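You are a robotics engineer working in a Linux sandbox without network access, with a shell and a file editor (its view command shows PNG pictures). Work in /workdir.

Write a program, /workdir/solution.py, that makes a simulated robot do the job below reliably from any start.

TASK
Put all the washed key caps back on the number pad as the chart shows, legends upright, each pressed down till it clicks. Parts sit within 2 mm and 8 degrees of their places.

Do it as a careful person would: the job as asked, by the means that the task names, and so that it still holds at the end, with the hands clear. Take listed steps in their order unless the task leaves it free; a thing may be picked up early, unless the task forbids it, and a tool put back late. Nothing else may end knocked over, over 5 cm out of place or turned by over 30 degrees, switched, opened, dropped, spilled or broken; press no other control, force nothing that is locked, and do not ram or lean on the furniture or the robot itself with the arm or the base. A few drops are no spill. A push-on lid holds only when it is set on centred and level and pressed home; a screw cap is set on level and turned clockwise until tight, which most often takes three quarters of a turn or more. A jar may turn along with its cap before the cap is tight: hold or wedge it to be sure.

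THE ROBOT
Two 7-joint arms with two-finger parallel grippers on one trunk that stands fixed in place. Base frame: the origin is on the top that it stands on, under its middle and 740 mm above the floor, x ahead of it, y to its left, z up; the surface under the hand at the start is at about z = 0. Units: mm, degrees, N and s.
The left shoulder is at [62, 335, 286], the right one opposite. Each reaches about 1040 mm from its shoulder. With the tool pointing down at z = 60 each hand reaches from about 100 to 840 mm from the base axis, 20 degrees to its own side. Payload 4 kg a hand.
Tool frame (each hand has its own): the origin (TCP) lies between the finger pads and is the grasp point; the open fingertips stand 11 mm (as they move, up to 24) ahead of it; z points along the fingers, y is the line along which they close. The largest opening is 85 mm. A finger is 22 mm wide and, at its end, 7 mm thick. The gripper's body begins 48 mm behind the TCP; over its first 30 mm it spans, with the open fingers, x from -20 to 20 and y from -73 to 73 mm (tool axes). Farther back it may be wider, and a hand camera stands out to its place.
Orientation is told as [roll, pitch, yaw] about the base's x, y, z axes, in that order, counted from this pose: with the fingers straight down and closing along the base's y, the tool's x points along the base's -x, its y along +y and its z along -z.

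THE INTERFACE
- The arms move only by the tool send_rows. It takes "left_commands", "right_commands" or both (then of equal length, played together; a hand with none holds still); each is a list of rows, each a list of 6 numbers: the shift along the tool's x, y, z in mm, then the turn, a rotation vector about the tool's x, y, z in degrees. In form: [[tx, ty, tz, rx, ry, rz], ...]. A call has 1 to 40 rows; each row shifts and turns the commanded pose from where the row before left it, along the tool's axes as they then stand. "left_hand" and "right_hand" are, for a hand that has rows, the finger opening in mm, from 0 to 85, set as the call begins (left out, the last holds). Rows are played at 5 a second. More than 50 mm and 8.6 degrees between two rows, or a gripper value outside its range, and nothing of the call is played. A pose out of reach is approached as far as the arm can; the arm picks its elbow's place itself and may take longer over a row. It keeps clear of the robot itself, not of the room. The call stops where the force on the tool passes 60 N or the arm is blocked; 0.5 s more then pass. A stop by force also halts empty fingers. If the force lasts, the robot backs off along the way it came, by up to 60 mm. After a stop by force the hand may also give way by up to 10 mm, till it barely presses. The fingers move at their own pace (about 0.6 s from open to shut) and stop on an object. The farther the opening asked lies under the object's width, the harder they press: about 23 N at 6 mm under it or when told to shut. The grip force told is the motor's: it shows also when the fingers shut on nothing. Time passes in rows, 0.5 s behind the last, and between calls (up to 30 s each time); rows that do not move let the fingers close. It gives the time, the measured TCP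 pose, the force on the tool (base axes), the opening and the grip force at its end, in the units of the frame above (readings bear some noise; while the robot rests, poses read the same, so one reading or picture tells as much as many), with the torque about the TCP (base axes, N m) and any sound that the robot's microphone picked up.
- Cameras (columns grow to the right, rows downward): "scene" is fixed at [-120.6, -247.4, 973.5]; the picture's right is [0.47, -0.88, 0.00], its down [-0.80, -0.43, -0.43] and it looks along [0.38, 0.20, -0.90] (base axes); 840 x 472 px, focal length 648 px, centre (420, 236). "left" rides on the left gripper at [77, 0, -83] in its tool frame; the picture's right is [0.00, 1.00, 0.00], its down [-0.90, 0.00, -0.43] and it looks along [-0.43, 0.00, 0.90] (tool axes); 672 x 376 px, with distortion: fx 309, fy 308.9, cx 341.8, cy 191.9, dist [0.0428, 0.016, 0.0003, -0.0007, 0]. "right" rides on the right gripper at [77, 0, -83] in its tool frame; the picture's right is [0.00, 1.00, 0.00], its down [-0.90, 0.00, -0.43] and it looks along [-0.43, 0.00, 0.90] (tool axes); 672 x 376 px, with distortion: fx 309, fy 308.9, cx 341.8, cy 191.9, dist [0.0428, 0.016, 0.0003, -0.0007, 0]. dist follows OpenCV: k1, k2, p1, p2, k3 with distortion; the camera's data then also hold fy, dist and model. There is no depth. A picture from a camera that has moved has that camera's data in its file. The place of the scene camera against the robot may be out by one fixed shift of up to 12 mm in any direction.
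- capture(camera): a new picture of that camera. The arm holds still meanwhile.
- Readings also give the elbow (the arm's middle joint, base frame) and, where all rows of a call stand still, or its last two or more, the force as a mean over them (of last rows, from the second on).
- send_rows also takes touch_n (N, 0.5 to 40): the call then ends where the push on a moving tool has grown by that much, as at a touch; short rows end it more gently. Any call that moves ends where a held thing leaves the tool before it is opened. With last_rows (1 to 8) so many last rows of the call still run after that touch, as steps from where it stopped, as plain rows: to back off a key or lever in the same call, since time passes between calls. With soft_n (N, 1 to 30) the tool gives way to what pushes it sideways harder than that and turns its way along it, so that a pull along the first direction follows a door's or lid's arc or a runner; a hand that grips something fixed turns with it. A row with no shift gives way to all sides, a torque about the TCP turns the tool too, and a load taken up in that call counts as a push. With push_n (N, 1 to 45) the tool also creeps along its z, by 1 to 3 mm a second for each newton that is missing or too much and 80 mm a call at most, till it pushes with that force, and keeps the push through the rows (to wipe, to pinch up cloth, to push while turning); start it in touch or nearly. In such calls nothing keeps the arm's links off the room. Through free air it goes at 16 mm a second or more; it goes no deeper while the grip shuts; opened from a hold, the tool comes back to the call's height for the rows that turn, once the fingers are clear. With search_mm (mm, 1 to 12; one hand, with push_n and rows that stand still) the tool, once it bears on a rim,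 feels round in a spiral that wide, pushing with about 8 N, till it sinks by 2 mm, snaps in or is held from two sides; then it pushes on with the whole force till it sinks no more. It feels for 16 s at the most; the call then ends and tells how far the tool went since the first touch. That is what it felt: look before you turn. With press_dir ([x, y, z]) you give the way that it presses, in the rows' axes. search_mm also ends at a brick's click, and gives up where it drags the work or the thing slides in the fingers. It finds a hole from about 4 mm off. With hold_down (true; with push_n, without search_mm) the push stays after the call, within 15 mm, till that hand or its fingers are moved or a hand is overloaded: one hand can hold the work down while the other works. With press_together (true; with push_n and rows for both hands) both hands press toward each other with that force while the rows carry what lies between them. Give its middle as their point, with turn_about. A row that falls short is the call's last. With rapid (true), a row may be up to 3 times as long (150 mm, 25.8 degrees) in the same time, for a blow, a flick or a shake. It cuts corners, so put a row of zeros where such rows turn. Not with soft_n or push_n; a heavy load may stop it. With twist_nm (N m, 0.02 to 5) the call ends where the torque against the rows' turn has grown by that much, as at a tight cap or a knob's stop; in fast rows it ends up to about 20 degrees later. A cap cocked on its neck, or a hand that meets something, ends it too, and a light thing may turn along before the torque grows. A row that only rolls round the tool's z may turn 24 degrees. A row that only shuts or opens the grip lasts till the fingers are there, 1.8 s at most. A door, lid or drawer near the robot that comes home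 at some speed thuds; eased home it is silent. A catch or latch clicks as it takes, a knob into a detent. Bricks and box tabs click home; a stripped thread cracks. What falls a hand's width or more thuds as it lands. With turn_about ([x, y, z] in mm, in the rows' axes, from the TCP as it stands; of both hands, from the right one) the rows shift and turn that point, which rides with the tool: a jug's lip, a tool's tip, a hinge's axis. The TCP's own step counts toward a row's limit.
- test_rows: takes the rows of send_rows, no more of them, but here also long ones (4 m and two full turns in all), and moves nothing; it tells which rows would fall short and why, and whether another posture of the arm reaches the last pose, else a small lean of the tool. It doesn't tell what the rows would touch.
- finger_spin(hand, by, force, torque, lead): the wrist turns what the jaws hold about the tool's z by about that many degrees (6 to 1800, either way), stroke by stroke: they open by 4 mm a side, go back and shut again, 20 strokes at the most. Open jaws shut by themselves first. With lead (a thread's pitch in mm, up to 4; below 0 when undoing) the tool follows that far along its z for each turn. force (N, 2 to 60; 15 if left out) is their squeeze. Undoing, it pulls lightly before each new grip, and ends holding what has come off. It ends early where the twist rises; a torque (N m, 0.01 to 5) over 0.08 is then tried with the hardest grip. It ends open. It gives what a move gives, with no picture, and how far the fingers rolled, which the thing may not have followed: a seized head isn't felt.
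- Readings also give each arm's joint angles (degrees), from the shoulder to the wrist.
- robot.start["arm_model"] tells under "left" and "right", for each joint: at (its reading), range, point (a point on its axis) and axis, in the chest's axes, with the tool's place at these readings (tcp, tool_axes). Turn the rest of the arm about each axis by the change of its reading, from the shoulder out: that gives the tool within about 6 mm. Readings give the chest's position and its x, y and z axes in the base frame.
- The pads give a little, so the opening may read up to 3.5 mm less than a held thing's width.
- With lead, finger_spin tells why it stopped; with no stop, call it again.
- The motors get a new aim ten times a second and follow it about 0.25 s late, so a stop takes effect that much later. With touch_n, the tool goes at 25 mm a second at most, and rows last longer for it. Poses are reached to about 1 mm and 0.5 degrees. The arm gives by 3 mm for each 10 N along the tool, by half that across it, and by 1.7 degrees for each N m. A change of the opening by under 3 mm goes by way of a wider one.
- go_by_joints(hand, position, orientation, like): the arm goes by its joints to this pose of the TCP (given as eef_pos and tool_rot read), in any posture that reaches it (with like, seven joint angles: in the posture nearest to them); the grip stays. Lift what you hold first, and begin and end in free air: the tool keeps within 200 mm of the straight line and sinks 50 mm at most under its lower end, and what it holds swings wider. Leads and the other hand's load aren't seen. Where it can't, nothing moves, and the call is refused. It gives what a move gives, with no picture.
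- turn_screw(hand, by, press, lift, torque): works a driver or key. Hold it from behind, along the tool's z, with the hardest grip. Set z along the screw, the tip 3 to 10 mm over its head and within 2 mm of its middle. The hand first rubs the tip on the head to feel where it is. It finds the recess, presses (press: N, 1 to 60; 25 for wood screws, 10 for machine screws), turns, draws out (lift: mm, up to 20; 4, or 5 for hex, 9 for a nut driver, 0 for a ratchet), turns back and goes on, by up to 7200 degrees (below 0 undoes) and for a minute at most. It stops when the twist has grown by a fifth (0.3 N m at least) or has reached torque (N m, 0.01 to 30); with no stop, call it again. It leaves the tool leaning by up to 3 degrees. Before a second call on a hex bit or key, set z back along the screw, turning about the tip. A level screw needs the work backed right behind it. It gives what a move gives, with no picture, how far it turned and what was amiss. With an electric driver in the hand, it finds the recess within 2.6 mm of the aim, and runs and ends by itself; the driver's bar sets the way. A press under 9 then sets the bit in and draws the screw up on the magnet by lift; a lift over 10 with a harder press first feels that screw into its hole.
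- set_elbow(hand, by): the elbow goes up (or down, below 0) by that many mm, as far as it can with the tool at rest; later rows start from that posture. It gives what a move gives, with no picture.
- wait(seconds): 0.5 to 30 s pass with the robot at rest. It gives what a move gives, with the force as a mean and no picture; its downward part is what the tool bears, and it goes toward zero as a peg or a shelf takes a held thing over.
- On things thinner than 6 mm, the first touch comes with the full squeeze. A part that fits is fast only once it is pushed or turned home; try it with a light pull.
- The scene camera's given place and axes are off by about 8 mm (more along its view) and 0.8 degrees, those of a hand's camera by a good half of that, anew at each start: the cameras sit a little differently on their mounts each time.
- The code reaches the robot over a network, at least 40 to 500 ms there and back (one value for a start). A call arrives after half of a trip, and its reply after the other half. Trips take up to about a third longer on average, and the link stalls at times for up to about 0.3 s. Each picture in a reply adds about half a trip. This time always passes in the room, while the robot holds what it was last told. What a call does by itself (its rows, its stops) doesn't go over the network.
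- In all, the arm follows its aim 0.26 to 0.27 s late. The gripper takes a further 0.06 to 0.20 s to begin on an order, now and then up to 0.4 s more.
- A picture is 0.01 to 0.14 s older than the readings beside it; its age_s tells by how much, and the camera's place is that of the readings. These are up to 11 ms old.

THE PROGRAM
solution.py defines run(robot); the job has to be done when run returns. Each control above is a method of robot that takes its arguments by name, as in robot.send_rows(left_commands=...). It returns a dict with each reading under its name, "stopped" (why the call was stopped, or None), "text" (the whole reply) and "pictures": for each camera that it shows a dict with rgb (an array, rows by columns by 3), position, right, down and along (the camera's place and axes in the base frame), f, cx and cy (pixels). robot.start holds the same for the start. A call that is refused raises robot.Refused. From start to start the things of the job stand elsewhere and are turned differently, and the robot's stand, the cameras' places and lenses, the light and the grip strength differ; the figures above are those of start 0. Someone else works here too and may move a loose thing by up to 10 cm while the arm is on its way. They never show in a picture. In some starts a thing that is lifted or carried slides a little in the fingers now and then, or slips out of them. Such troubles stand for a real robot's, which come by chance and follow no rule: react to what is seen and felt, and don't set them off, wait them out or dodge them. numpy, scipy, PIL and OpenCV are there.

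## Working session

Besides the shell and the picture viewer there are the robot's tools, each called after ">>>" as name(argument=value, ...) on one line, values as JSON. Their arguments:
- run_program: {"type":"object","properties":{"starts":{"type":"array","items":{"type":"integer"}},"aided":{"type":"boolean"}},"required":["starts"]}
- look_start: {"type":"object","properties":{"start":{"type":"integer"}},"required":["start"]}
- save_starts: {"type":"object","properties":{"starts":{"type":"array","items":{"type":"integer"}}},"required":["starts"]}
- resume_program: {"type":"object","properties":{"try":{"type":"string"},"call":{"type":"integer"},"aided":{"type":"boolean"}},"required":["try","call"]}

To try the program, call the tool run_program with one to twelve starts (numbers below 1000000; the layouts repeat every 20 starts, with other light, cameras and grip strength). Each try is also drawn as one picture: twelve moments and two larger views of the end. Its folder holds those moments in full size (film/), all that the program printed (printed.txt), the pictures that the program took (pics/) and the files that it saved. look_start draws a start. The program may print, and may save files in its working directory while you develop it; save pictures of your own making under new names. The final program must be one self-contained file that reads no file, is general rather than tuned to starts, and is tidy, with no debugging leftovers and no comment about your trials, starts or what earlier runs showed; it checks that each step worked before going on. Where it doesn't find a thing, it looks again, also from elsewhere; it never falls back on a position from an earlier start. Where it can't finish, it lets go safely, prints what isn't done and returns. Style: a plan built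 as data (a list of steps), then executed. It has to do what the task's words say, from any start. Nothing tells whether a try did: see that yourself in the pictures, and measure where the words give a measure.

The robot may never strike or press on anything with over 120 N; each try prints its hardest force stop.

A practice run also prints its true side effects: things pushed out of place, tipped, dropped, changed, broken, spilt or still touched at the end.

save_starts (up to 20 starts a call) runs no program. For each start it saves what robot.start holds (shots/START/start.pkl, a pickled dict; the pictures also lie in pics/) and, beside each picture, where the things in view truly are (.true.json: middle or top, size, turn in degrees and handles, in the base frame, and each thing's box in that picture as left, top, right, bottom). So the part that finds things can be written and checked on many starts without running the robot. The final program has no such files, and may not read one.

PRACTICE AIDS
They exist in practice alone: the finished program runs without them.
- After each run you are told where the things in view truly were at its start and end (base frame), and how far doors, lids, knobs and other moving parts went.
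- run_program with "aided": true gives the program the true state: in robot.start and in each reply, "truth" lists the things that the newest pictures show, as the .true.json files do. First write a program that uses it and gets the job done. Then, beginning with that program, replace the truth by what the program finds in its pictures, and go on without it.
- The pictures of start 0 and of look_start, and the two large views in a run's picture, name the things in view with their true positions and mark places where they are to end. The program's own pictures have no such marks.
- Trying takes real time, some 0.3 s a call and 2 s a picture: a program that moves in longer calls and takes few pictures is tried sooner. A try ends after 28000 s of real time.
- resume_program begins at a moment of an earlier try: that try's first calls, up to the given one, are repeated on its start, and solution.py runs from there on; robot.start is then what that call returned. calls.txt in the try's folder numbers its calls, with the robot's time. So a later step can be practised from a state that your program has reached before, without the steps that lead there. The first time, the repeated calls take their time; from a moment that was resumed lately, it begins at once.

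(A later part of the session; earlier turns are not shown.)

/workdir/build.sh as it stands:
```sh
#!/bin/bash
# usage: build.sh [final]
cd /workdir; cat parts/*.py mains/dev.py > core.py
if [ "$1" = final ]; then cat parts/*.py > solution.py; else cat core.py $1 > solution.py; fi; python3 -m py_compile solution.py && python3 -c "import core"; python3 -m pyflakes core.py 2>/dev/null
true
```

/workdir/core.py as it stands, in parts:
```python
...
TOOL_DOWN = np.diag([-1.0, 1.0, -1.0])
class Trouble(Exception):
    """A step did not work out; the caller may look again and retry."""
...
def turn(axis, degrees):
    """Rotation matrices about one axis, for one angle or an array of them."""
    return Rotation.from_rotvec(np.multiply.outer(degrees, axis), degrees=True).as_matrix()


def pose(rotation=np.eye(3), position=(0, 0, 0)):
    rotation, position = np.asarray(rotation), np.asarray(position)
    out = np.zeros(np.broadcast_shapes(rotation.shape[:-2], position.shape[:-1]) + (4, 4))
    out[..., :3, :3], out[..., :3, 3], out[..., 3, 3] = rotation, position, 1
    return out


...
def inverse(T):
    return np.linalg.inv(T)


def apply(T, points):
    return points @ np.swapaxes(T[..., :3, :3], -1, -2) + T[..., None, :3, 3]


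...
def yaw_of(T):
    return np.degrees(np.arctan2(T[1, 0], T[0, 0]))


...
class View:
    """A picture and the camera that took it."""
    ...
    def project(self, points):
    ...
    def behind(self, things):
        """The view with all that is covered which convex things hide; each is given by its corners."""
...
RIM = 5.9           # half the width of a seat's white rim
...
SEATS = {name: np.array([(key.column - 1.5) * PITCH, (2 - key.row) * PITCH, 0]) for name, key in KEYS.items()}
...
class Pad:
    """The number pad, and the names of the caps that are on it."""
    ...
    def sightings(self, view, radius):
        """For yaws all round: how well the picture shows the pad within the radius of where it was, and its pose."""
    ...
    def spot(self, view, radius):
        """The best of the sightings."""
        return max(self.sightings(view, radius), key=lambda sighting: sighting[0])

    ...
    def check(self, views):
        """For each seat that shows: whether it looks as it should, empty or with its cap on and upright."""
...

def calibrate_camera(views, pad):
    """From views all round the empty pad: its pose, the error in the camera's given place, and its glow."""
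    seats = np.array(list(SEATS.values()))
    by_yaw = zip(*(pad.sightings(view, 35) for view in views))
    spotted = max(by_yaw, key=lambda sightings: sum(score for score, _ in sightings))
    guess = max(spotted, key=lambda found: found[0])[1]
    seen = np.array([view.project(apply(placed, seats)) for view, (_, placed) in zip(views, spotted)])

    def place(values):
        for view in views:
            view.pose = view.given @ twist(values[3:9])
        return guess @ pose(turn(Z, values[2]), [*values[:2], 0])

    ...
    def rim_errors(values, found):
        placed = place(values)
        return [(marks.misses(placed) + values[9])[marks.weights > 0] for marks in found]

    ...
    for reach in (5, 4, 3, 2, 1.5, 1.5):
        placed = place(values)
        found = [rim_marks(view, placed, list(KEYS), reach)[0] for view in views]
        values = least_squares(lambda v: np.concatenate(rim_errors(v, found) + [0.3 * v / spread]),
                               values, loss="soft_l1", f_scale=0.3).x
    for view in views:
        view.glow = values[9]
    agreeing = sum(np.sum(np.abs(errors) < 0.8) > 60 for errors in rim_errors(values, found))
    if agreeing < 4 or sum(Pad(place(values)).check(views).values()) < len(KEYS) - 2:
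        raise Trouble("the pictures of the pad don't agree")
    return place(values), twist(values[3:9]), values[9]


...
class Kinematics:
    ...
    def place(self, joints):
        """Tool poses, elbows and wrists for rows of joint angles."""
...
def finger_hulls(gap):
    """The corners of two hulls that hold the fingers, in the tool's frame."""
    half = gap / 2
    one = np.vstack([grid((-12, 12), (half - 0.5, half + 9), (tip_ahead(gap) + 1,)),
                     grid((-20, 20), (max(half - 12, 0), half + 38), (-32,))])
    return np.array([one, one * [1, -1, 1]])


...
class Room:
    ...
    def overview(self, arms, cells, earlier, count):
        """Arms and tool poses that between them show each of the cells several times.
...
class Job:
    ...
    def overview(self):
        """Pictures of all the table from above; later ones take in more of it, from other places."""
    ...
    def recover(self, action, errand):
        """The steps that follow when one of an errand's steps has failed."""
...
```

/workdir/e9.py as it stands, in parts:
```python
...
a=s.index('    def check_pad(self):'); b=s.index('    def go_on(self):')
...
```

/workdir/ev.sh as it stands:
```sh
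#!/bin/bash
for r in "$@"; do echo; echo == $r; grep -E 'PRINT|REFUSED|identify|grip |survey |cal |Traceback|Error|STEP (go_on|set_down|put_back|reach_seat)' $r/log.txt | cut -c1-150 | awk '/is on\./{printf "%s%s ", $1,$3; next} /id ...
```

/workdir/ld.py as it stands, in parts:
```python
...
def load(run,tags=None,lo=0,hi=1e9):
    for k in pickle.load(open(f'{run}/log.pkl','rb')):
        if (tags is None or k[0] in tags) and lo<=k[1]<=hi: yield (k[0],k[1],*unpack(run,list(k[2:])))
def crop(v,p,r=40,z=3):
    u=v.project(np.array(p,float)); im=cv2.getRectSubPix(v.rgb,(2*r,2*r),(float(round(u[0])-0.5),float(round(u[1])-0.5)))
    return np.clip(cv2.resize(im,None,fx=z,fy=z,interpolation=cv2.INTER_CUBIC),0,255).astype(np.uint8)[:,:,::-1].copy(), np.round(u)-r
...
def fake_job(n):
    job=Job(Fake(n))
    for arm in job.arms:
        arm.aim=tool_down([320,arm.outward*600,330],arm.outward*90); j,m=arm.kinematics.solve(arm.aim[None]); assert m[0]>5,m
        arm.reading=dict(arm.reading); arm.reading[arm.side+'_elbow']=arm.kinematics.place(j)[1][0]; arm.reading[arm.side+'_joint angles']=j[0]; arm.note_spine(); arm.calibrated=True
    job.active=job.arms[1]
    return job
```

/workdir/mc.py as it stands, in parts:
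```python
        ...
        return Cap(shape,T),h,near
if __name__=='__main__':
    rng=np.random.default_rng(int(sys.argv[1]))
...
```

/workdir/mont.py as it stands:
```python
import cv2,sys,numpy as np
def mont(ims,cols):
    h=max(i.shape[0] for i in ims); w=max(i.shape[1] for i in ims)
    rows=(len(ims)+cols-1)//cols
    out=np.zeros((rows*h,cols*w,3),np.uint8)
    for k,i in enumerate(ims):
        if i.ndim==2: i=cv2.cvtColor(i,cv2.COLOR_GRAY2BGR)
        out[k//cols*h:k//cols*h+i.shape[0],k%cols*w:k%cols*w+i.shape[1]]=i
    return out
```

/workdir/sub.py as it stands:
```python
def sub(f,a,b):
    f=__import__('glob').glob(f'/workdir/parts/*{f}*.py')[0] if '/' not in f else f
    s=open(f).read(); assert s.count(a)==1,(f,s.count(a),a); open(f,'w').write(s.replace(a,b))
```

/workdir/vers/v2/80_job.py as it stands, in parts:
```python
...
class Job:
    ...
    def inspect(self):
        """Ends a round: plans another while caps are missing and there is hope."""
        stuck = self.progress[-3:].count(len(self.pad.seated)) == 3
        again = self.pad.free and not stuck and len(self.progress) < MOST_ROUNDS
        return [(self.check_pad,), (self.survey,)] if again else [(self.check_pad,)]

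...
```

```bash
cd /workdir; cut -c1-220 runs/021_start68/log.txt | head -90; for s in 0 1; do ./ev.sh runs/021_start$s; done
```

```text
[0] STEP draw_back #0
[1]   keys send_rows ['stopped', 'text', 'clock', "left joints allow a turn about the tool's z of", 'chest position', 'chest axes', 'pictures']
[1]   #1 send l 2  t=1.4 0.6s [376.   -2.7 340.2] [ 0.  -0.1  0. ] F [ 0.  -0.5 -1.5] gap 85.1   
[1]   keys send_rows ['stopped', 'text', 'clock', "right joints allow a turn about the tool's z of", 'chest position', 'chest axes', 'pictures']
[1]   #2 send r 2  t=2.4 0.4s [ 496.8 -460.3  340.8] [-0.1 -0.1  0.1] F [ 0.4  0.2 -0.3] gap 85.1   
[2]   keys set_elbow ['stopped', 'text', 'clock', 'right hand out of reach, approached as far as the arm can', 'chest position', 'chest axes', 'pictures']
[2]   #3 set_ r  by=400 t=4.4 0.7s [ 497.  -460.7  340.3] [0. 0. 0.] F [-0.1 -0.7  0.2] gap 85.1   right hand out of reach, approached as far as the arm can: row 1
[7]   keys go_by_joints ['stopped', 'text', 'clock', 'chest position', 'chest axes', 'pictures']
[7]   #4 go_b r   t=20.0 5.7s [ 320.4 -599.9  329.9] [  0.1   0.2 -90.3] F [0.  0.2 0.2] gap 85.1   dj 3 
[11]   #5 go_b l   t=25.1 3.9s [320.1 600.1 330. ] [ 0.1 -0.2 90.2] F [0.  0.6 0.2] gap 85.1   dj 3 
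[11] STEP find_pad #5
[12]   keys capture ['stopped', 'text', 'taken', 'pictures']
[15]  spot 280 0.49 [ 225.  -160.    15.4   -0.    -0.   -90. ] 2.5s
[18]   #7 go_b r   t=31.8 3.0s [ 284.1 -160.3  219.4] [ 0.1 15.1  0. ] F [ 0.7 -0.5  0.1] gap 85.1   dj 2 
[20]  spot 70 0.56 [ 247.  -156.    15.4   -0.    -0.   -90. ] 1.2s
[20] STEP feel_level #8 left
[22]   #9 go_b r   t=37.1 2.3s [ 319.6 -600.1  330.3] [  0.1  -0.1 -89.8] F [ 0.8  0.6 -0.1] gap 85.1   dj 1 
[24]   keys send_rows ['stopped', 'text', 'clock', "left joints allow a turn about the tool's z of", 'chest position', 'chest axes', 'pictures']
[24]   #10 send l 3 hand=0 t=39.1 0.9s [320.  600.1 329.9] [ 0.1 -0.2 90.1] F [ 0.1 -0.6  0. ] gap 0.0   
[27]   #11 go_b l   t=44.1 2.9s [360.   -0.5 200.1] [ 0.1 -0.1 20.2] F [-0.2 -0.3  1.1] gap 0.0   dj 1 
[28]   #12 go_b l   t=46.1 1.7s [ 246.4 -156.5   89.5] [ 0.1 -0.1 20.2] F [-0.1  0.7  0.2] gap 0.0   dj 0 
[31]   keys send_rows ['stopped', 'text', 'clock', "left joints allow a turn about the tool's z of", 'chest position', 'chest axes', 'stopped in row 19 (left hand)', 'pictures']
[31]   #13 send l 25 ch_n=2.5 t=50.5 2.9s [ 247. -156.   40.] [ 0.1 -0.1 20.2] F [-0.5  0.   0.4] gap 0.0 TOUCH  
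[31]  lower 8.6 miss [0. 0.]
[32]   #14 send l 2 hand=85 t=51.5 1.0s [ 248.8 -157.7  110.7] [-0.3 -0.1 20.2] F [0.4 0.3 0. ] gap 85.2   
[32]  level left 0.6
[32] STEP calibrate #14 left
[33]   #15 go_b l   t=52.4 0.5s [ 256.1 -153.   116.5] [-0.3 -0.1 20.2] F [0.5 0.4 0.7] gap 85.2   dj 1 
[35]   #17 go_b l   t=55.0 1.2s [ 229.2 -162.5   89.6] [  0.2 -21.9  20. ] F [ 0.4 -0.1  0.1] gap 85.2   dj 1 
[37]   #19 go_b l   t=59.0 1.7s [ 243.8 -147.2   81.2] [  0.   -0.1 109.9] F [ 0.2 -0.5  0.4] gap 85.2   dj 0 
[40]   #21 go_b l   t=62.4 1.6s [ 255.8 -178.7   92.7] [  0.  -24.9 109.9] F [ 0.  -0.2  0.4] gap 85.2   dj 1 
[44]   #23 go_b l   t=67.8 3.1s [ 237.4 -159.4   80.6] [   0.1    0.1 -160. ] F [0.3 0.2 1.4] gap 85.2   dj 0 
[46]   #25 go_b l   t=70.2 1.1s [ 213.9 -168.6   83.7] [  -0.2   20.2 -160.1] F [-1.   0.1  0.2] gap 85.2   dj 1 
[48]   #27 go_b l   t=73.8 1.9s [ 248.1 -139.6   90.1] [ -0.2 -19.9 -95. ] F [ 0.8  0.3 -0.2] gap 85.2   dj 1 
[51]   #29 go_b l   t=76.5 1.5s [ 245.6 -166.2   81.1] [ -0.1   0.  -94.9] F [ 0.7 -0.1 -0.2] gap 85.2   dj 1 
[59] PRINT Trouble in the step calibrate: the pictures of the pad don't agree.
[59] STEP calibrate #30 left
[67]   #31 go_b l   t=97.0 8.7s [ 256.2 -152.7  115.4] [-0.1 -0.1 20.2] F [ 0.   0.2 -0.8] gap 85.2   dj 1 
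[69]   #33 go_b l   t=99.5 1.0s [ 229.  -162.8   89.1] [  0.1 -21.9  19.9] F [-0.3 -0.2 -0.5] gap 85.2   dj 2 
[73]   #35 go_b l   t=103.4 2.9s [ 243.9 -147.1   81.4] [  0.2  -0.1 110.1] F [0.5 0.3 0.3] gap 85.2   dj 1 
[76]   #37 go_b l   t=106.8 1.8s [ 255.4 -179.1   92.9] [ -0.1 -25.  110. ] F [-0.4  0.6 -0.3] gap 85.2   dj 0 
[79]   #39 go_b l   t=112.2 2.3s [ 237.5 -159.6   80.7] [  -0.1    0.  -160. ] F [ 0.  -0.7 -1.1] gap 85.2   dj 1 
[81]   #41 go_b l   t=114.6 1.4s [ 213.8 -167.9   83. ] [  -0.1   19.9 -160.2] F [-0.7  1.2 -0.1] gap 85.2   dj 2 
[84]   #43 go_b l   t=118.2 1.8s [ 248.2 -139.6   90.2] [  0.2 -20.1 -95.2] F [-0.4  0.7  0.2] gap 85.2   dj 1 
[86]   #45 go_b l   t=120.9 1.1s [ 246.3 -166.2   81.1] [ -0.1  -0.2 -94.8] F [ 0.1 -0.7 -0.5] gap 85.2   dj 2 
[104] PRINT Trouble in the step calibrate: the pictures of the pad don't agree.
[104] STEP calibrate #46 left
[112]   #47 go_b l   t=141.4 7.9s [ 256.3 -152.9  116. ] [-0.2 -0.1 19.8] F [-0.1  0.2  0.4] gap 85.2   dj 0 
[114]   #49 go_b l   t=144.0 1.0s [ 229.4 -162.5   89. ] [ -0.1 -22.   20.2] F [-0.5  0.7  0.2] gap 85.2   dj 1 
[117]   #51 go_b l   t=147.9 1.7s [ 243.4 -146.8   81.4] [  0.   -0.1 110. ] F [-0.6  0.1 -0.4] gap 85.2   dj 1 
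[119]   #53 go_b l   t=151.3 1.3s [ 255.2 -179.6   92.5] [  0.  -24.8 110. ] F [ 0.5 -1.4 -0.4] gap 85.2   dj 0 
[122]   #55 go_b l   t=156.7 2.2s [ 237.8 -159.3   81.5] [  -0.2    0.1 -160.2] F [ 0.  -0.8 -0.1] gap 85.2   dj 1 
[123]   #57 go_b l   t=159.1 1.0s [ 214.1 -168.    83.1] [  -0.1   19.8 -159.9] F [-0.2  0.3  0. ] gap 85.2   dj 2 
[125]   #59 go_b l   t=162.8 1.4s [ 248.1 -139.7   90.2] [  0. -20. -95.] F [ 0.1  0.4 -0.1] gap 85.2   dj 1 
[127]   #61 go_b l   t=165.5 1.1s [ 246.4 -166.4   81.5] [  0.    0.  -95.2] F [0.  0.6 0.1] gap 85.2   dj 2 
[135] PRINT Trouble in the step calibrate: the pictures of the pad don't agree.
[135] STEP calibrate #62 left
[144]   #63 go_b l   t=185.7 9.0s [ 256.7 -152.7  115.7] [-0.1 -0.1 20. ] F [ 0.5 -0.5 -0.4] gap 85.2   dj 1 
[146]   #65 go_b l   t=188.3 1.4s [ 229.2 -162.1   89.2] [ -0.1 -22.   20. ] F [ 0.1 -1.  -0.6] gap 85.2   dj 2 
[149]   #67 go_b l   t=192.2 2.1s [ 243.6 -146.6   81.3] [  0.   -0.1 110.2] F [-0.8 -0.6 -0.5] gap 85.2   dj 1 
[151]   #69 go_b l   t=195.6 1.3s [ 255.8 -179.4   93. ] [  0.3 -24.9 110.1] F [ 0.1 -0.3  0. ] gap 85.2   dj 0 
[154]   #71 go_b l   t=201.0 1.8s [ 237.4 -159.6   81.4] [   0.1    0.1 -160.2] F [0.3 0.1 0.4] gap 85.2   dj 1 
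[155]   #73 go_b l   t=203.5 0.9s [ 214.3 -168.1   82.8] [  -0.1   19.9 -159.9] F [0.5 0.2 0. ] gap 85.2   dj 1 
[158]   #75 go_b l   t=207.3 1.6s [ 249.  -139.7   90.2] [ -0.1 -20.  -94.7] F [ 0.   0.3 -0.8] gap 85.2   dj 2 
[160]   #77 go_b l   t=210.2 1.1s [ 245.9 -165.9   80.9] [ -0.3   0.  -95.2] F [ 0.2  1.2 -0.3] gap 85.2   dj 2 
[185] PRINT Trouble in the step calibrate: the pictures of the pad don't agree.
[186] STEP calibrate #78 left
[194]   #79 go_b l   t=231.8 8.5s [ 256.3 -152.9  115.8] [-0.1 -0.1 20.1] F [0.1 0.3 0.4] gap 85.2   dj 0 
[196]   #81 go_b l   t=234.4 1.3s [ 229.  -162.6   88.8] [ -0.2 -21.9  20.3] F [ 0.2 -0.4 -0.3] gap 85.2   dj 2 
[199]   #83 go_b l   t=238.3 2.0s [ 243.3 -147.    81. ] [ -0.1  -0.3 109.8] F [-0.1 -0.5  0.6] gap 85.2   dj 1 
[202]   #85 go_b l   t=241.7 1.8s [ 255.  -179.    92.4] [ -0.2 -25.1 110.1] F [0.2 0.4 0.5] gap 85.2   dj 0 
[205]   #87 go_b l   t=247.1 2.9s [ 237.6 -160.    80.7] [   0.1    0.1 -159.9] F [-1.  -0.5 -0.4] gap 85.2   dj 1 
[208]   #89 go_b l   t=249.4 1.4s [ 213.6 -168.    82.9] [   0.1   20.2 -159.9] F [-0.4  0.3  0.3] gap 85.2   dj 2 
[211]   #91 go_b l   t=253.1 2.2s [ 248.2 -139.8   90.3] [ -0.2 -20.  -94.9] F [0.3 0.1 0.2] gap 85.2   dj 1 
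[213]   #93 go_b l   t=255.8 1.3s [ 245.8 -166.    80.8] [  0.1   0.  -95. ] F [-0.4  0.   0.5] gap 85.2   dj 2 
[223] PRINT Trouble in the step calibrate: the pictures of the pad don't agree.
[223] STEP calibrate #94 left
[235]   #95 go_b l   t=277.0 11.9s [ 256.5 -152.8  115.9] [-0.2 -0.1 19.8] F [ 0.3  0.  -0.4] gap 85.2   dj 0 
[238]   #97 go_b l   t=279.5 1.7s [ 229.6 -162.5   89. ] [ -0.1 -21.9  19.8] F [-0.3  0.3  0.3] gap 85.2   dj 1 
[241]   #99 go_b l   t=283.6 2.0s [ 243.6 -147.    81.3] [  0.   -0.1 110.1] F [-0.4  0.7 -0.4] gap 85.2   dj 0 
[244]   #101 go_b l   t=287.0 2.0s [ 255.4 -178.9   92.3] [  0.  -24.8 110. ] F [0.1 0.1 0.6] gap 85.2   dj 1 
[248]   #103 go_b l   t=292.4 3.4s [ 237.9 -159.1   81. ] [  -0.1    0.1 -160. ] F [-0.2  0.1  0. ] gap 85.2   dj 2 
[250]   #105 go_b l   t=294.8 1.4s [ 214.1 -167.9   83.2] [   0.    19.9 -159.8] F [-0.3 -0.1  0.2] gap 85.2   dj 1 
[253]   #107 go_b l   t=298.5 2.1s [ 248.1 -139.8   90.4] [  0.1 -20.  -95.1] F [ 0.1 -0.1  0.2] gap 85.2   dj 0 
[255]   #109 go_b l   t=301.2 1.3s [ 245.9 -165.7   80.8] [  0.   0. -95.] F [ 0.7 -0.2 -0.2] gap 85.2   dj 2 
[266] PRINT Trouble in the step calibrate: the pictures of the pad don't agree.
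[266] STEP set_down #110
[266] STEP withdraw #110
[275]   #111 go_b l   t=318.7 9.0s [360.1 219.4 330.8] [  0.1   0.1 135. ] F [-0.2 -0.4 -0.8] gap 85.2   dj 1 
[278]   #112 go_b l   t=325.1 3.0s [320.2 600.2 330.6] [ 0.   0.  89.9] F [ 0.5  0.2 -0.1] gap 85.2   dj 4 

== runs/021_start0
[124] STEP survey #52
[215]  survey 2 19 [(162, 148, 1.0), (488, 102, 1.0), (448, 78, 1.0), (142, 44, 1.0), (106, 38, 1.0), (162, 8, 1.0), (216, -10, 1.0), (402, -16, 1.0),
[269]Del [313]6 [349]- [381]8 [429]Num [468]4 [500]Back [518] PRINT Trouble in the step insert: the right arm stopped on its way (stopped (right hand): the held thing left the tool; the commanded pose is no
x[556] PRINT Trouble in the step insert: the right arm stopped on its way (stopped (right hand): the held thing left the tool; the commanded pose is no
x[607]3 [643]/ [670]5 [716]0 [748]1 [801]2 [845]+ [884]Enter (slant 15) [962]* x[996] STEP survey #504
[1076]  survey 2 22 [(194, -44, 1.0), (164, -552, 0.88), (52, -516, 0.79), (462, -40, 0.5), (134, -514, 0.71), (458, -56, 0.54), (338, 218, 0.62), (55
[1119]9 xx(slant 37) [1230]7 [1237] STEP set_down #621
[1240] PRINT All caps are on the pad.

== runs/021_start1
[113] STEP survey #52
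[215]  survey 2 19 [(322, 278, 0.96), (384, 250, 1.0), (196, 210, 1.0), (402, 190, 1.0), (188, 150, 1.0), (114, 116, 1.0), (120, 88, 1.0), (396, 48, 1
[269]- [312]Back [356]Del [396]8 [434]9 [468]0 [501]6 [537]7 [574]4 [609]Num [646]* (slant 15) [717]2 [755]/ [787] PRINT Trouble in the step insert: the cap slipped out of the fingers.
x[823]  identify 4 None square [ 392.7 -195.9    8.8] tilt 96.8 m 0.88 sh 0.72 st 0.66 sc 17.1 4.1s
[831] PRINT pinch 97 18.0
(slant 0) (slant 23) [932]5 [975]3 [1031]1 [1066]+ xx[1113] STEP survey #552
[1178]  survey 2 22 [(272, -68, 1.0), (54, -410, 0.58), (136, -410, 0.71), (168, -448, 0.62), (292, -414, 1.0), (478, 292, 0.67), (340, 314, 0.62), (5
[1194]  identify 4 None wide [272.2 -69.3   9. ] tilt 180.0 m 0.00 sh 0.82 st 0.46 sc 32.6 2.5s
(slant 23) (slant 22) (slant 30) [1293]Enter [1299] STEP set_down #668
[1301] PRINT All caps are on the pad.
```

View /workdir/runs/021_start68/film.png

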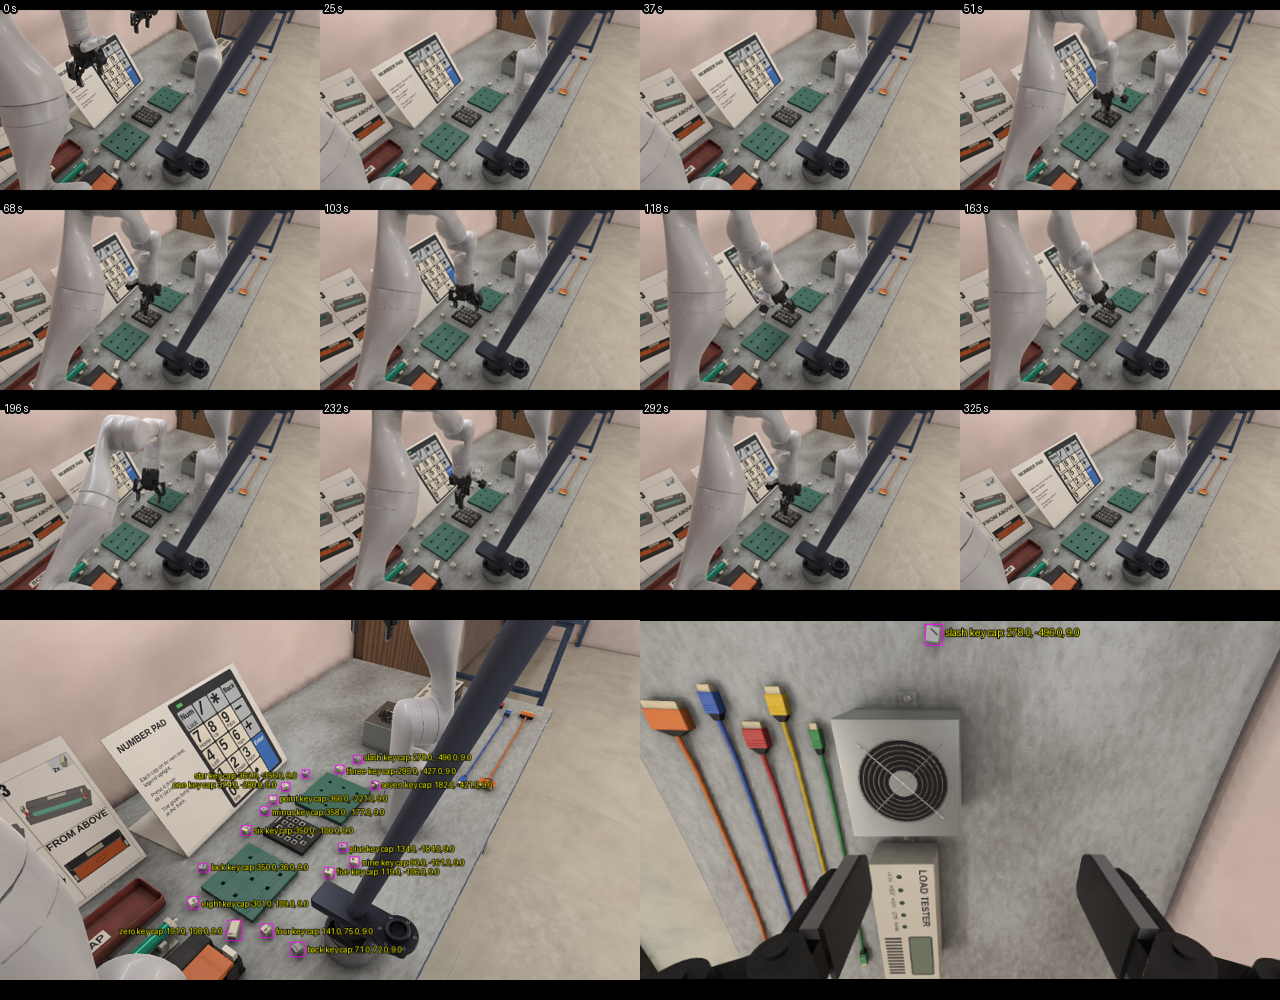

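```bash
cd /workdir; ls runs/021_start68/pics | head -30; cat runs/021_start68/pics/003_left.json; cat parts/20_view.py
```

```text
000_left.json
000_left.png
000_right.json
000_right.png
000_scene.json
000_scene.png
008_scene.json
008_scene.png
011_right.json
011_right.png
022_left.json
022_left.png
024_left.json
024_left.png
027_left.json
027_left.png
029_left.json
029_left.png
032_left.json
032_left.png
034_left.json
034_left.png
037_left.json
037_left.png
039_left.json
039_left.png
042_left.json
042_left.png
044_left.json
044_left.png


# ---------------------------------------------------------------- pictures

DIRECTIONS = 12


class View:
    """A picture and the camera that took it."""

    def __init__(self, picture, correction=np.eye(4), glow=0.0):
        self.rgb = picture["rgb"].astype(np.float32)
        self.gray = self.rgb.mean(2)
        axes = np.column_stack([picture["right"], picture["down"], picture["along"]])
        self.given = pose(Rotation.from_matrix(axes).as_matrix(), picture["position"])
        self.pose = self.given @ correction
        self.focal = np.array([picture["f"], picture.get("fy", picture["f"])])
        self.centre = np.array([picture["cx"], picture["cy"]])
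        self.lens = picture.get("dist", np.zeros(5))
        self.glow = glow        # by how many pixels light things spread over dark ones
        self.covered = np.zeros(self.gray.shape, np.uint8)

    @property
    def eye(self):
        return self.pose[:3, 3]

    def project(self, points):
        q = (points - self.eye) @ self.pose[:3, :3]
        depth = np.maximum(q[..., 2], 1.0)
        x, y = np.clip(q[..., 0] / depth, -3, 3), np.clip(q[..., 1] / depth, -3, 3)
        k1, k2, p1, p2, k3 = self.lens
        r2 = x * x + y * y
        gain = 1 + r2 * (k1 + r2 * (k2 + r2 * k3))
        u = x * gain + 2 * p1 * x * y + p2 * (r2 + 2 * x * x)
        v = y * gain + 2 * p2 * x * y + p1 * (r2 + 2 * y * y)
        return np.stack([u, v], -1) * self.focal + self.centre

    def scale(self, points):
        """Pixels for each mm, at the points."""
        return self.focal[0] / np.maximum((points - self.eye) @ self.pose[:3, 2], 1.0)

    def outline(self, corners):
        return cv2.convexHull(np.int32(np.rint(self.project(corners))))

    def behind(self, things):
        """The view with all that is covered which convex things hide; each is given by its corners."""
        view = copy.copy(self)
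        view.covered = self.covered.copy()
        for corners in things:
            if ((corners - self.eye) @ self.pose[:3, 2]).min() > 15:
                cv2.fillConvexPoly(view.covered, self.outline(corners), 1)
        return view

    def uncovered(self):
        view = copy.copy(self)
        view.covered = np.zeros_like(self.covered)
        return view

    def clear(self, pixels):
        """Whether the pixels lie well inside the picture and are not covered."""
        last = np.subtract(self.gray.shape[::-1], 1)
        index = np.clip(np.rint(pixels), 0, last).astype(int)
        return np.all((index > 2) & (index < last - 2), -1) & (self.covered[index[..., 1], index[..., 0]] == 0)

    def overlooks(self, points):
        """Whether the points show in the picture, and from well above."""
        sight = self.eye - points
        return self.clear(self.project(points)) & (np.linalg.norm(sight[..., :2], axis=-1) < 1.3 * sight[..., 2])

    def sample(self, points, image=None):
        """The picture's values at a two-dimensional array of points in the room."""
        return pixel_values(self.gray if image is None else image, self.project(points))

    @cached_property
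    def slopes(self):
        """The products xx, xy and yy of the picture's slopes, relative to its brightness."""
        tones = cv2.GaussianBlur(np.log(self.rgb + 25), None, 0.8)
        dx, dy = (cv2.Sobel(tones, cv2.CV_32F, k, 1 - k) / 8 for k in (1, 0))
        return [cv2.GaussianBlur(part.mean(2), None, 0.5) for part in (dx * dx, dx * dy, dy * dy)]

    @cached_property
    def edges(self):
        """For each direction and pixel, how clearly an edge with that normal passes, from 0 to 255."""
        xx, xy, yy = self.slopes
        angles = np.linspace(0, 2 * np.pi, DIRECTIONS, endpoint=False, dtype=np.float32)[:, None, None]
        energy = xx + yy + 1e-12
        aligned = np.maximum(((xx - yy) * np.cos(angles) + 2 * xy * np.sin(angles)) / energy, 0) ** 2
        return (255 * aligned * energy / (energy + 0.018 ** 2)).astype(np.uint8)


def pixel_values(image, pixels):
    return cv2.remap(image, pixels.astype(np.float32), None, cv2.INTER_CUBIC,
                     borderMode=cv2.BORDER_REPLICATE)


def edge_profiles(view, image, points, outward, along, reach):
    """How the picture changes across model edges, every quarter of a pixel.

    Gives the edges' pixels, their normals in the picture, the offsets along these
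    and the fall of the picture's value at each offset.
    """
    pixels = view.project(points)
    tangent = unit(view.project(points + 0.1 * along) - pixels)
    normal = tangent[:, ::-1] * [-1, 1]
    side = np.sum((view.project(points + 0.1 * outward) - pixels) * normal, 1)
    normal *= np.where(side < 0, -1, 1)[:, None]
    steps = np.arange(-reach - 0.75, reach + 0.76, 0.25)
    line = pixels[:, None] + steps[:, None] * normal[:, None]
    values = np.mean([pixel_values(image, line + k * tangent[:, None]) for k in (-1, 0, 1)], 0)
    return pixels, normal, steps[3:-3], values[:, :-6] - values[:, 6:]


def peak_offsets(steps, strength):
    """Where each row peaks, to a fraction of a step, and how high; 0 for a peak at its end."""
    best = strength.argmax(1)
    index, rows = np.clip(best, 1, len(steps) - 2), np.arange(len(strength))
    a, b, c = (strength[rows, index + k] for k in (-1, 0, 1))
    fraction = np.clip(0.5 * (a - c) / np.minimum(a - 2 * b + c, -1e-6), -1, 1)
    return steps[index] + fraction * (steps[1] - steps[0]), b * (best == index)


@dataclass
class Marks:
    """Points of a thing, and for each a line in a picture on which it was seen to lie."""
    view: View
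    local: np.ndarray
    pixels: np.ndarray
    normals: np.ndarray
    weights: np.ndarray

    def misses(self, placed):
        return np.sum((self.view.project(apply(placed, self.local)) - self.pixels) * self.normals, -1)


def align(measure, placed, prior, reaches):
    """Fits a pose to the marks that measure(pose, reach) finds within each reach in turn.

    prior(poses) gives further errors, each in units of its spread.
    """
    probes = twist(np.vstack([np.zeros(6), 0.01 * np.eye(6)]))
    for reach in reaches:
        found = measure(placed, reach)
        weights = np.concatenate([marks.weights for marks in found])
        for _ in range(3):
            errors = np.hstack([marks.misses(placed @ probes) for marks in found] + [prior(placed @ probes)])
            miss, slope = errors[0], (errors[1:] - errors[0]) / 0.01
            trust = np.ones(len(miss))
            trust[:len(weights)] = 2 * weights / (1 + (miss[:len(weights)] / (0.3 + reach / 2)) ** 2)
            step = np.linalg.solve(slope * trust @ slope.T + 0.02 * np.eye(6), slope * trust @ miss)
            placed = placed @ twist(-step)
    return placed


def near_pose(expected, spread, axes=np.eye(3)):
    """A prior that holds a pose near the expected one, with spreads along and about the given axes."""
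    def prior(placed):
        change = pose(placed[..., :3, :3] @ expected[:3, :3].T, placed[..., :3, 3] - expected[:3, 3])
        return untwist(change) @ np.kron(np.eye(2), axes) / spread
    return priorcat: runs/021_start68/pics/003_left.json: No such file or directory
```

```bash
cd /workdir; cat runs/021_start68/pics/022_left.json; cat > t33.py <<'E'
from ld import *
import json,core,inspect
np.set_printoptions(suppress=True,precision=2,linewidth=200)
def rawview(f,level=0):
    d=json.load(open(f[:-4]+'.json')); d['rgb']=cv2.imread(f)[...,::-1]
    d['position']=np.subtract(d['position'],level*Z)
    return View(d)
if __name__=='__main__':
    run='runs/021_start68'; job=fake_job(8); arm=job.arms[0]
    fs=sorted(glob.glob(run+'/pics/*_left.png'))[1:9]
    views=[]
    for f in fs:
        v=rawview(f,0.6); tool=v.given@inverse(arm.mount); views.append(v.behind(apply(tool,finger_hulls(85))))
    pad=Pad(pose(turn(Z,-90),[247,-156,15.4]))
    src=inspect.getsource(calibrate_camera).replace('    if agreeing','    print(values,[(len(e),int(np.sum(np.abs(e)<0.8))) for e in rim_errors(values,found)],Pad(place(values)).check(views)); G["P"]=place(values); print([(round(s,2),p[:2,3],round(yaw_of(p))) for s,p in spotted])\n    if agreeing')
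    G=dict(vars(core)); G['G']=G; exec(src,G)
    try: G['calibrate_camera'](views,pad)
    except Trouble as t: print(t)
    ims=[]
    for v in views:
        im,o=crop(v,G['P'][:3,3],150,1.4)
        for s in SEATS.values():
            q=apply(G['P'],s+RIM*np.array([(1,1,0),(1,-1,0),(-1,-1,0),(-1,1,0)]))
            cv2.polylines(im,[np.int32((v.project(q)-o)*1.4)],True,(0,0,255),1)
        ims.append(im)
    cv2.imwrite('v/a.png',mont(ims,3))
E
python3 t33.py
```

```text
{"position": [184.5, -179.1, 199.7], "right": [-0.3443, 0.9388, -0.0026], "down": [0.8465, 0.3117, 0.4314], "along": [0.4059, 0.1463, -0.9021], "f": 309.0, "cx": 341.8, "cy": 191.9, "fy": 308.9, "dist": [0.0428, 0.016, 0.0003, -0.0007, 0], "model": "radial", "age_s": 0.102}[-5.26 23.24  2.18  7.1   8.27 -9.56  0.45  1.49 -1.68  0.76] [(0, 0), (3, 1), (80, 80), (60, 55), (5, 2), (1, 1), (72, 68), (103, 98)] {'Num Lock': np.False_, '/': np.False_, '*': np.False_, 'Back': np.False_, '7': np.False_, '8': np.False_, '9': np.False_, '-': np.False_, '4': np.False_, '5': np.False_, '6': np.False_, '+': np.False_, '1': np.False_, '2': np.False_, '3': np.False_, 'Enter': np.False_, '0': np.False_, 'Del': np.False_}
[(0.27, array([ 255., -135.]), 180), (0.19, array([ 252., -191.]), 180), (0.2, array([ 263., -137.]), 180), (0.18, array([ 281., -155.]), 180), (0.21, array([ 264., -128.]), 180), (0.29, array([ 264., -128.]), 180), (0.21, array([ 257., -161.]), 180), (0.2, array([ 258., -171.]), 180)]
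the pictures of the pad don't agree
```

View /workdir/v/a.png

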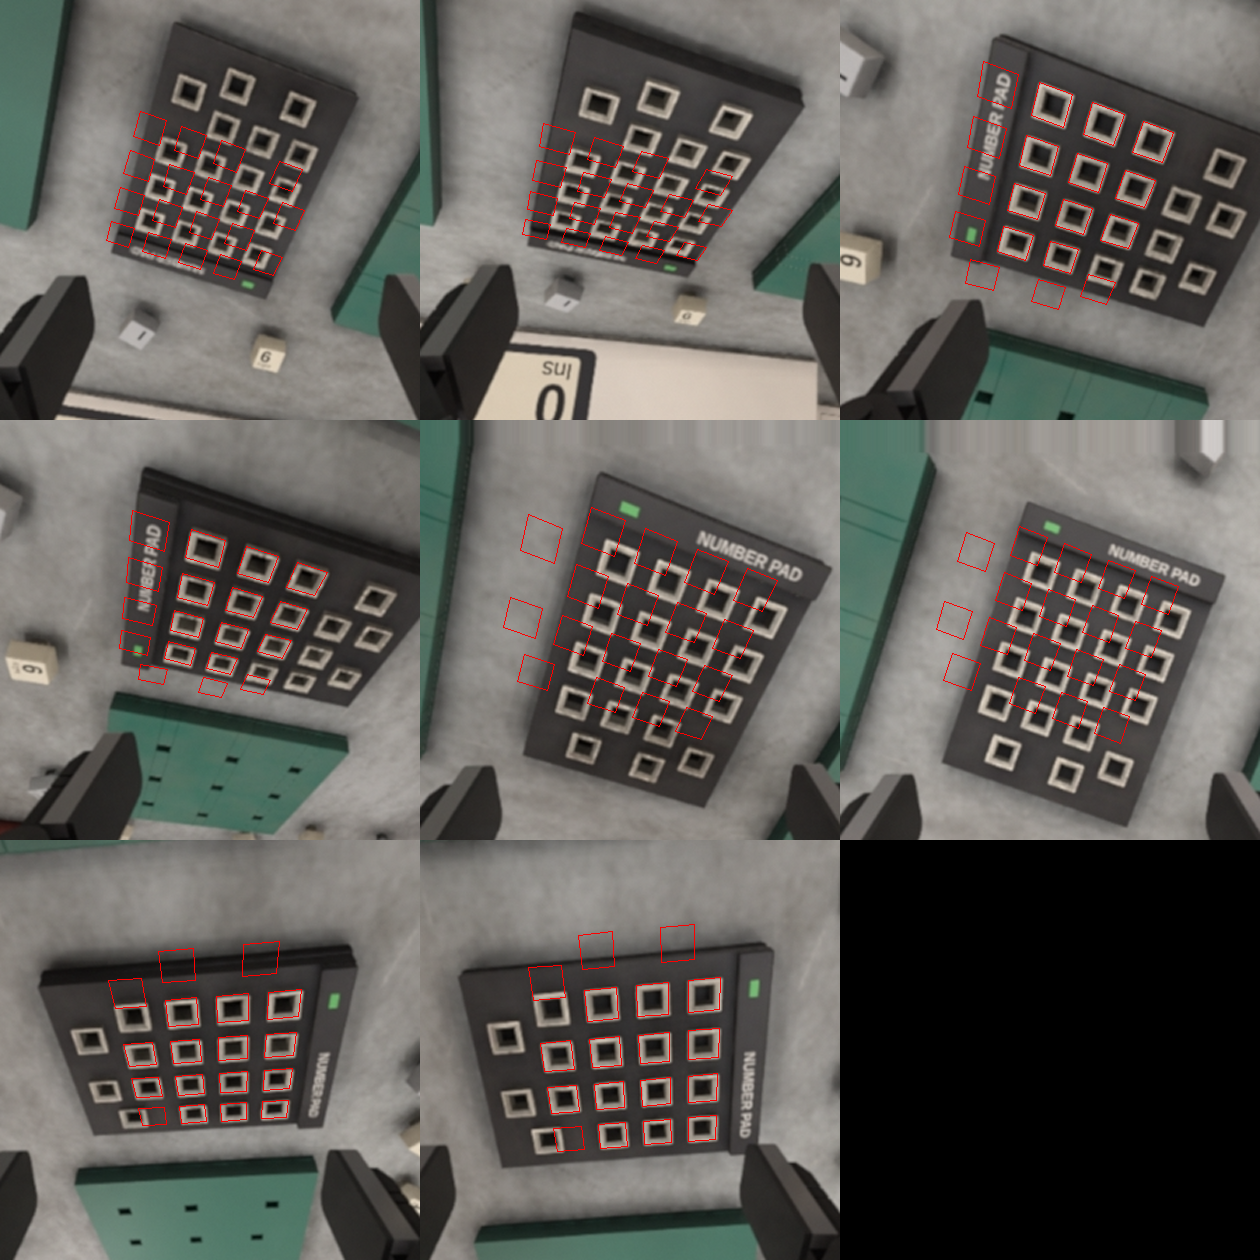

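```bash
cd /workdir; grep -h ' cal ' runs/0{1[2-9],2[0-9]}*/log.txt | sed 's/.*\] \[/[/' | awk '{print}' | tr -d '[]' | awk '{printf "%6.1f %6.1f %6.1f  %5.2f %5.2f %5.2f\n",$1,$2,$3,$4,$5,$6}' | sort -k3 -n | uniq | awk 'NR%2==1'; cat > t34.py <<'E'
from t33 import *
run='runs/021_start68'; job=fake_job(8); arm=job.arms[0]
fs=sorted(glob.glob(run+'/pics/*_left.png'))[1:9]
views=[]
for f in fs:
    v=rawview(f,0.6); tool=v.given@inverse(arm.mount); views.append(v.behind(apply(tool,finger_hulls(85))))
pad=Pad(pose(turn(Z,-90),[247,-156,15.4]))
for d in range(-25,26,5):
    t=time.time()
    for v in views: v.pose=v.given@pose(position=d*Z)
    by_yaw = zip(*(pad.sightings(view, 35) for view in views))
    spotted = max(by_yaw, key=lambda sightings: sum(score for score, _ in sightings))
    print(d,np.round([s for s,_ in spotted],2),round(yaw_of(spotted[0][1])),time.time()-t)
E
python3 t34.py
```

```text
  -1.6   -1.0  -12.0  -0.27 -0.05 -0.12
  -3.4   -2.1   -9.9  -0.34  0.56 -0.19
   2.2   -1.7   -8.5   0.39  0.80 -0.71
   1.5   -1.9   -7.7  -0.56  0.07  0.00
  -3.3   -0.3   -5.4   0.42  0.13  0.62
   0.9    2.5   -4.9  -0.32 -0.09  0.28
  -3.3    3.0   -4.7  -0.28 -0.27  0.59
   2.5   -0.1   -3.0   0.07  0.34 -0.23
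   1.6    4.7   -2.3   0.60 -0.20  0.56
   5.2    2.9   -1.1  -0.52  0.67 -0.79
   0.9   -1.0   -0.9  -0.06  0.16 -0.19
  -1.8   -0.1   -0.7  -0.08  0.58  0.29
   0.8   -3.5   -0.2  -0.07 -0.02  0.17
   1.0    1.0    0.2  -0.02 -0.23 -0.22
   2.9    3.9    0.4   0.28 -0.08  0.17
  -2.3   -4.9    0.9  -0.14 -0.07  0.43
   0.5    3.9    1.3  -0.09  0.01 -0.45
  -0.8    2.7    2.4  -0.01  0.75  0.44
  -0.2    2.0    2.7  -0.25  0.58  0.47
  -1.7   -0.2    3.1  -0.51 -0.20 -0.02
   4.1   -3.7    3.6  -0.54  0.02  0.34
  -1.2   -1.5    4.8   0.15 -0.45  0.33
   4.1   -1.0    6.6  -0.19  0.49  0.02
  -3.9   -3.3    9.4  -0.53  0.01 -0.15
-25 [0.39 0.44 0.33 0.43 0.31 0.26 0.38 0.32] -90 6.3650290966033936
-20 [0.52 0.53 0.49 0.48 0.47 0.42 0.44 0.47] -90 6.0650269985198975
-15 [0.58 0.54 0.57 0.5  0.56 0.58 0.45 0.55] -90 6.717871189117432
-10 [0.57 0.48 0.54 0.4  0.54 0.6  0.36 0.52] -90 7.082312345504761
-5 [0.47 0.34 0.38 0.26 0.37 0.5  0.21 0.36] -90 7.2286152839660645
0 [0.27 0.19 0.2  0.18 0.21 0.29 0.21 0.2 ] 180 6.857210874557495
5 [0.19 0.14 0.13 0.18 0.15 0.2  0.14 0.11] 0 6.762020587921143
10 [0.13 0.12 0.08 0.18 0.13 0.11 0.19 0.16] 180 6.734821557998657
15 [0.11 0.11 0.09 0.18 0.14 0.13 0.2  0.17] 180 6.793051242828369
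20 [0.11 0.09 0.08 0.17 0.13 0.13 0.18 0.17] 180 6.978224992752075
25 [0.12 0.09 0.06 0.14 0.1  0.12 0.15 0.14] 180 7.021929740905762
```

```bash
cd /workdir; python3 - <<'E'
from sub import sub
sub('20_view','''DIRECTIONS = 12
''','''DIRECTIONS = 12
CAMERA_ERRORS = range(-21, 22, 7)   # how far along its axis a hand's camera may be from its given place
''')
sub('20_view','''    def uncovered(self):''','''    def advanced(self, by):
        """The view with its camera so much farther along its axis."""
        view = copy.copy(self)
        view.pose = self.pose @ pose(position=by * Z)
        return view

    def uncovered(self):''')
sub('55_pad','''    by_yaw = zip(''','''    ahead = max(CAMERA_ERRORS, key=lambda by: sum(pad.spot(view.advanced(by), 35)[0] for view in views[::3]))
    views = [view.advanced(ahead) for view in views]
    by_yaw = zip(''')
sub('55_pad','''least_squares(seat_errors, np.zeros(6), loss''','''least_squares(seat_errors, [0, 0, 0, 0, 0, ahead], loss''')
sub('80_job','''            score, pad.pose = pad.spot(close, 70)
''','''            errors = [0] if self.active.calibrated else CAMERA_ERRORS
            score, pad.pose = max((pad.spot(close.advanced(by), 70) for by in errors), key=lambda found: found[0])
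''')
sub('80_job','''    def feel_level(self, arm):''','''    def prepare(self, arm):
        """Plans the steps that make an arm ready; after three failures the job goes on without that arm."""
        arm.tries += 1
        return [(self.find_pad,), (self.feel_level, arm), (self.calibrate, arm)] if arm.tries <= 3 else None

    def feel_level(self, arm):''')
sub('80_job','''turn(Z, arm.outward * yaw) @ TOOL_DOWN''','''turn(Z, arm.outward * (yaw - 12 * (arm.tries - 1))) @ TOOL_DOWN''')
sub('60_arm','''        self.calibrated = False
''','''        self.calibrated, self.tries = False, 0
''')
sub('80_job','''        views = self.overview()
''','''        if not any(arm.calibrated for arm in self.arms):
            raise Trouble("neither hand's camera is ready")
        views = self.overview()
''')
sub('80_job','''    """Takes the steps in turn. A failed step of an errand ends that errand; any other is tried again."""''','''    """Takes the steps in turn. When one fails, the work on its errand or arm is planned anew; any other is tried again."""''')
sub('80_job','''            if subjects and isinstance(subjects[0], Errand):
                while plan and subjects[0] in plan[0]:
                    plan.popleft()
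                further = job.recover(action, subjects[0])
''','''            subject = subjects[0] if subjects else None
            if isinstance(subject, (Errand, Arm)):
                while plan and subject in plan[0]:
                    plan.popleft()
                further = job.recover(action, subject) if isinstance(subject, Errand) else [(job.prepare, subject)]
''')
sub('80_job','''    plan = [(job.draw_back,), (job.find_pad,)]
    plan += [(action, arm) for arm in job.arms for action in (job.feel_level, job.calibrate)]
    plan += [(job.survey,)]
''','''    plan = [(job.draw_back,), *((job.prepare, arm) for arm in job.arms), (job.survey,)]
''')
E
./build.sh; time python3 t33.py
```

```text
[  3.62  -5.6   -0.17   1.24   6.35 -10.15   0.14   0.12   0.36   0.71] [(108, 108), (108, 108), (120, 120), (120, 120), (120, 120), (120, 120), (108, 108), (120, 120)] {'Num Lock': np.True_, '/': np.True_, '*': np.True_, 'Back': np.True_, '7': np.True_, '8': np.True_, '9': np.True_, '-': np.True_, '4': np.True_, '5': np.True_, '6': np.True_, '+': np.True_, '1': np.True_, '2': np.True_, '3': np.True_, 'Enter': np.True_, '0': np.True_, 'Del': np.True_}
[(0.58, array([ 245., -164.]), -90), (0.54, array([ 243., -164.]), -90), (0.57, array([ 254., -166.]), -90), (0.48, array([ 255., -168.]), -90), (0.57, array([ 256., -156.]), -90), (0.59, array([ 256., -156.]), -90), (0.44, array([ 249., -151.]), -90), (0.55, array([ 249., -152.]), -90)]
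real	0m27.902s
user	0m26.732s
sys	0m1.749s
```

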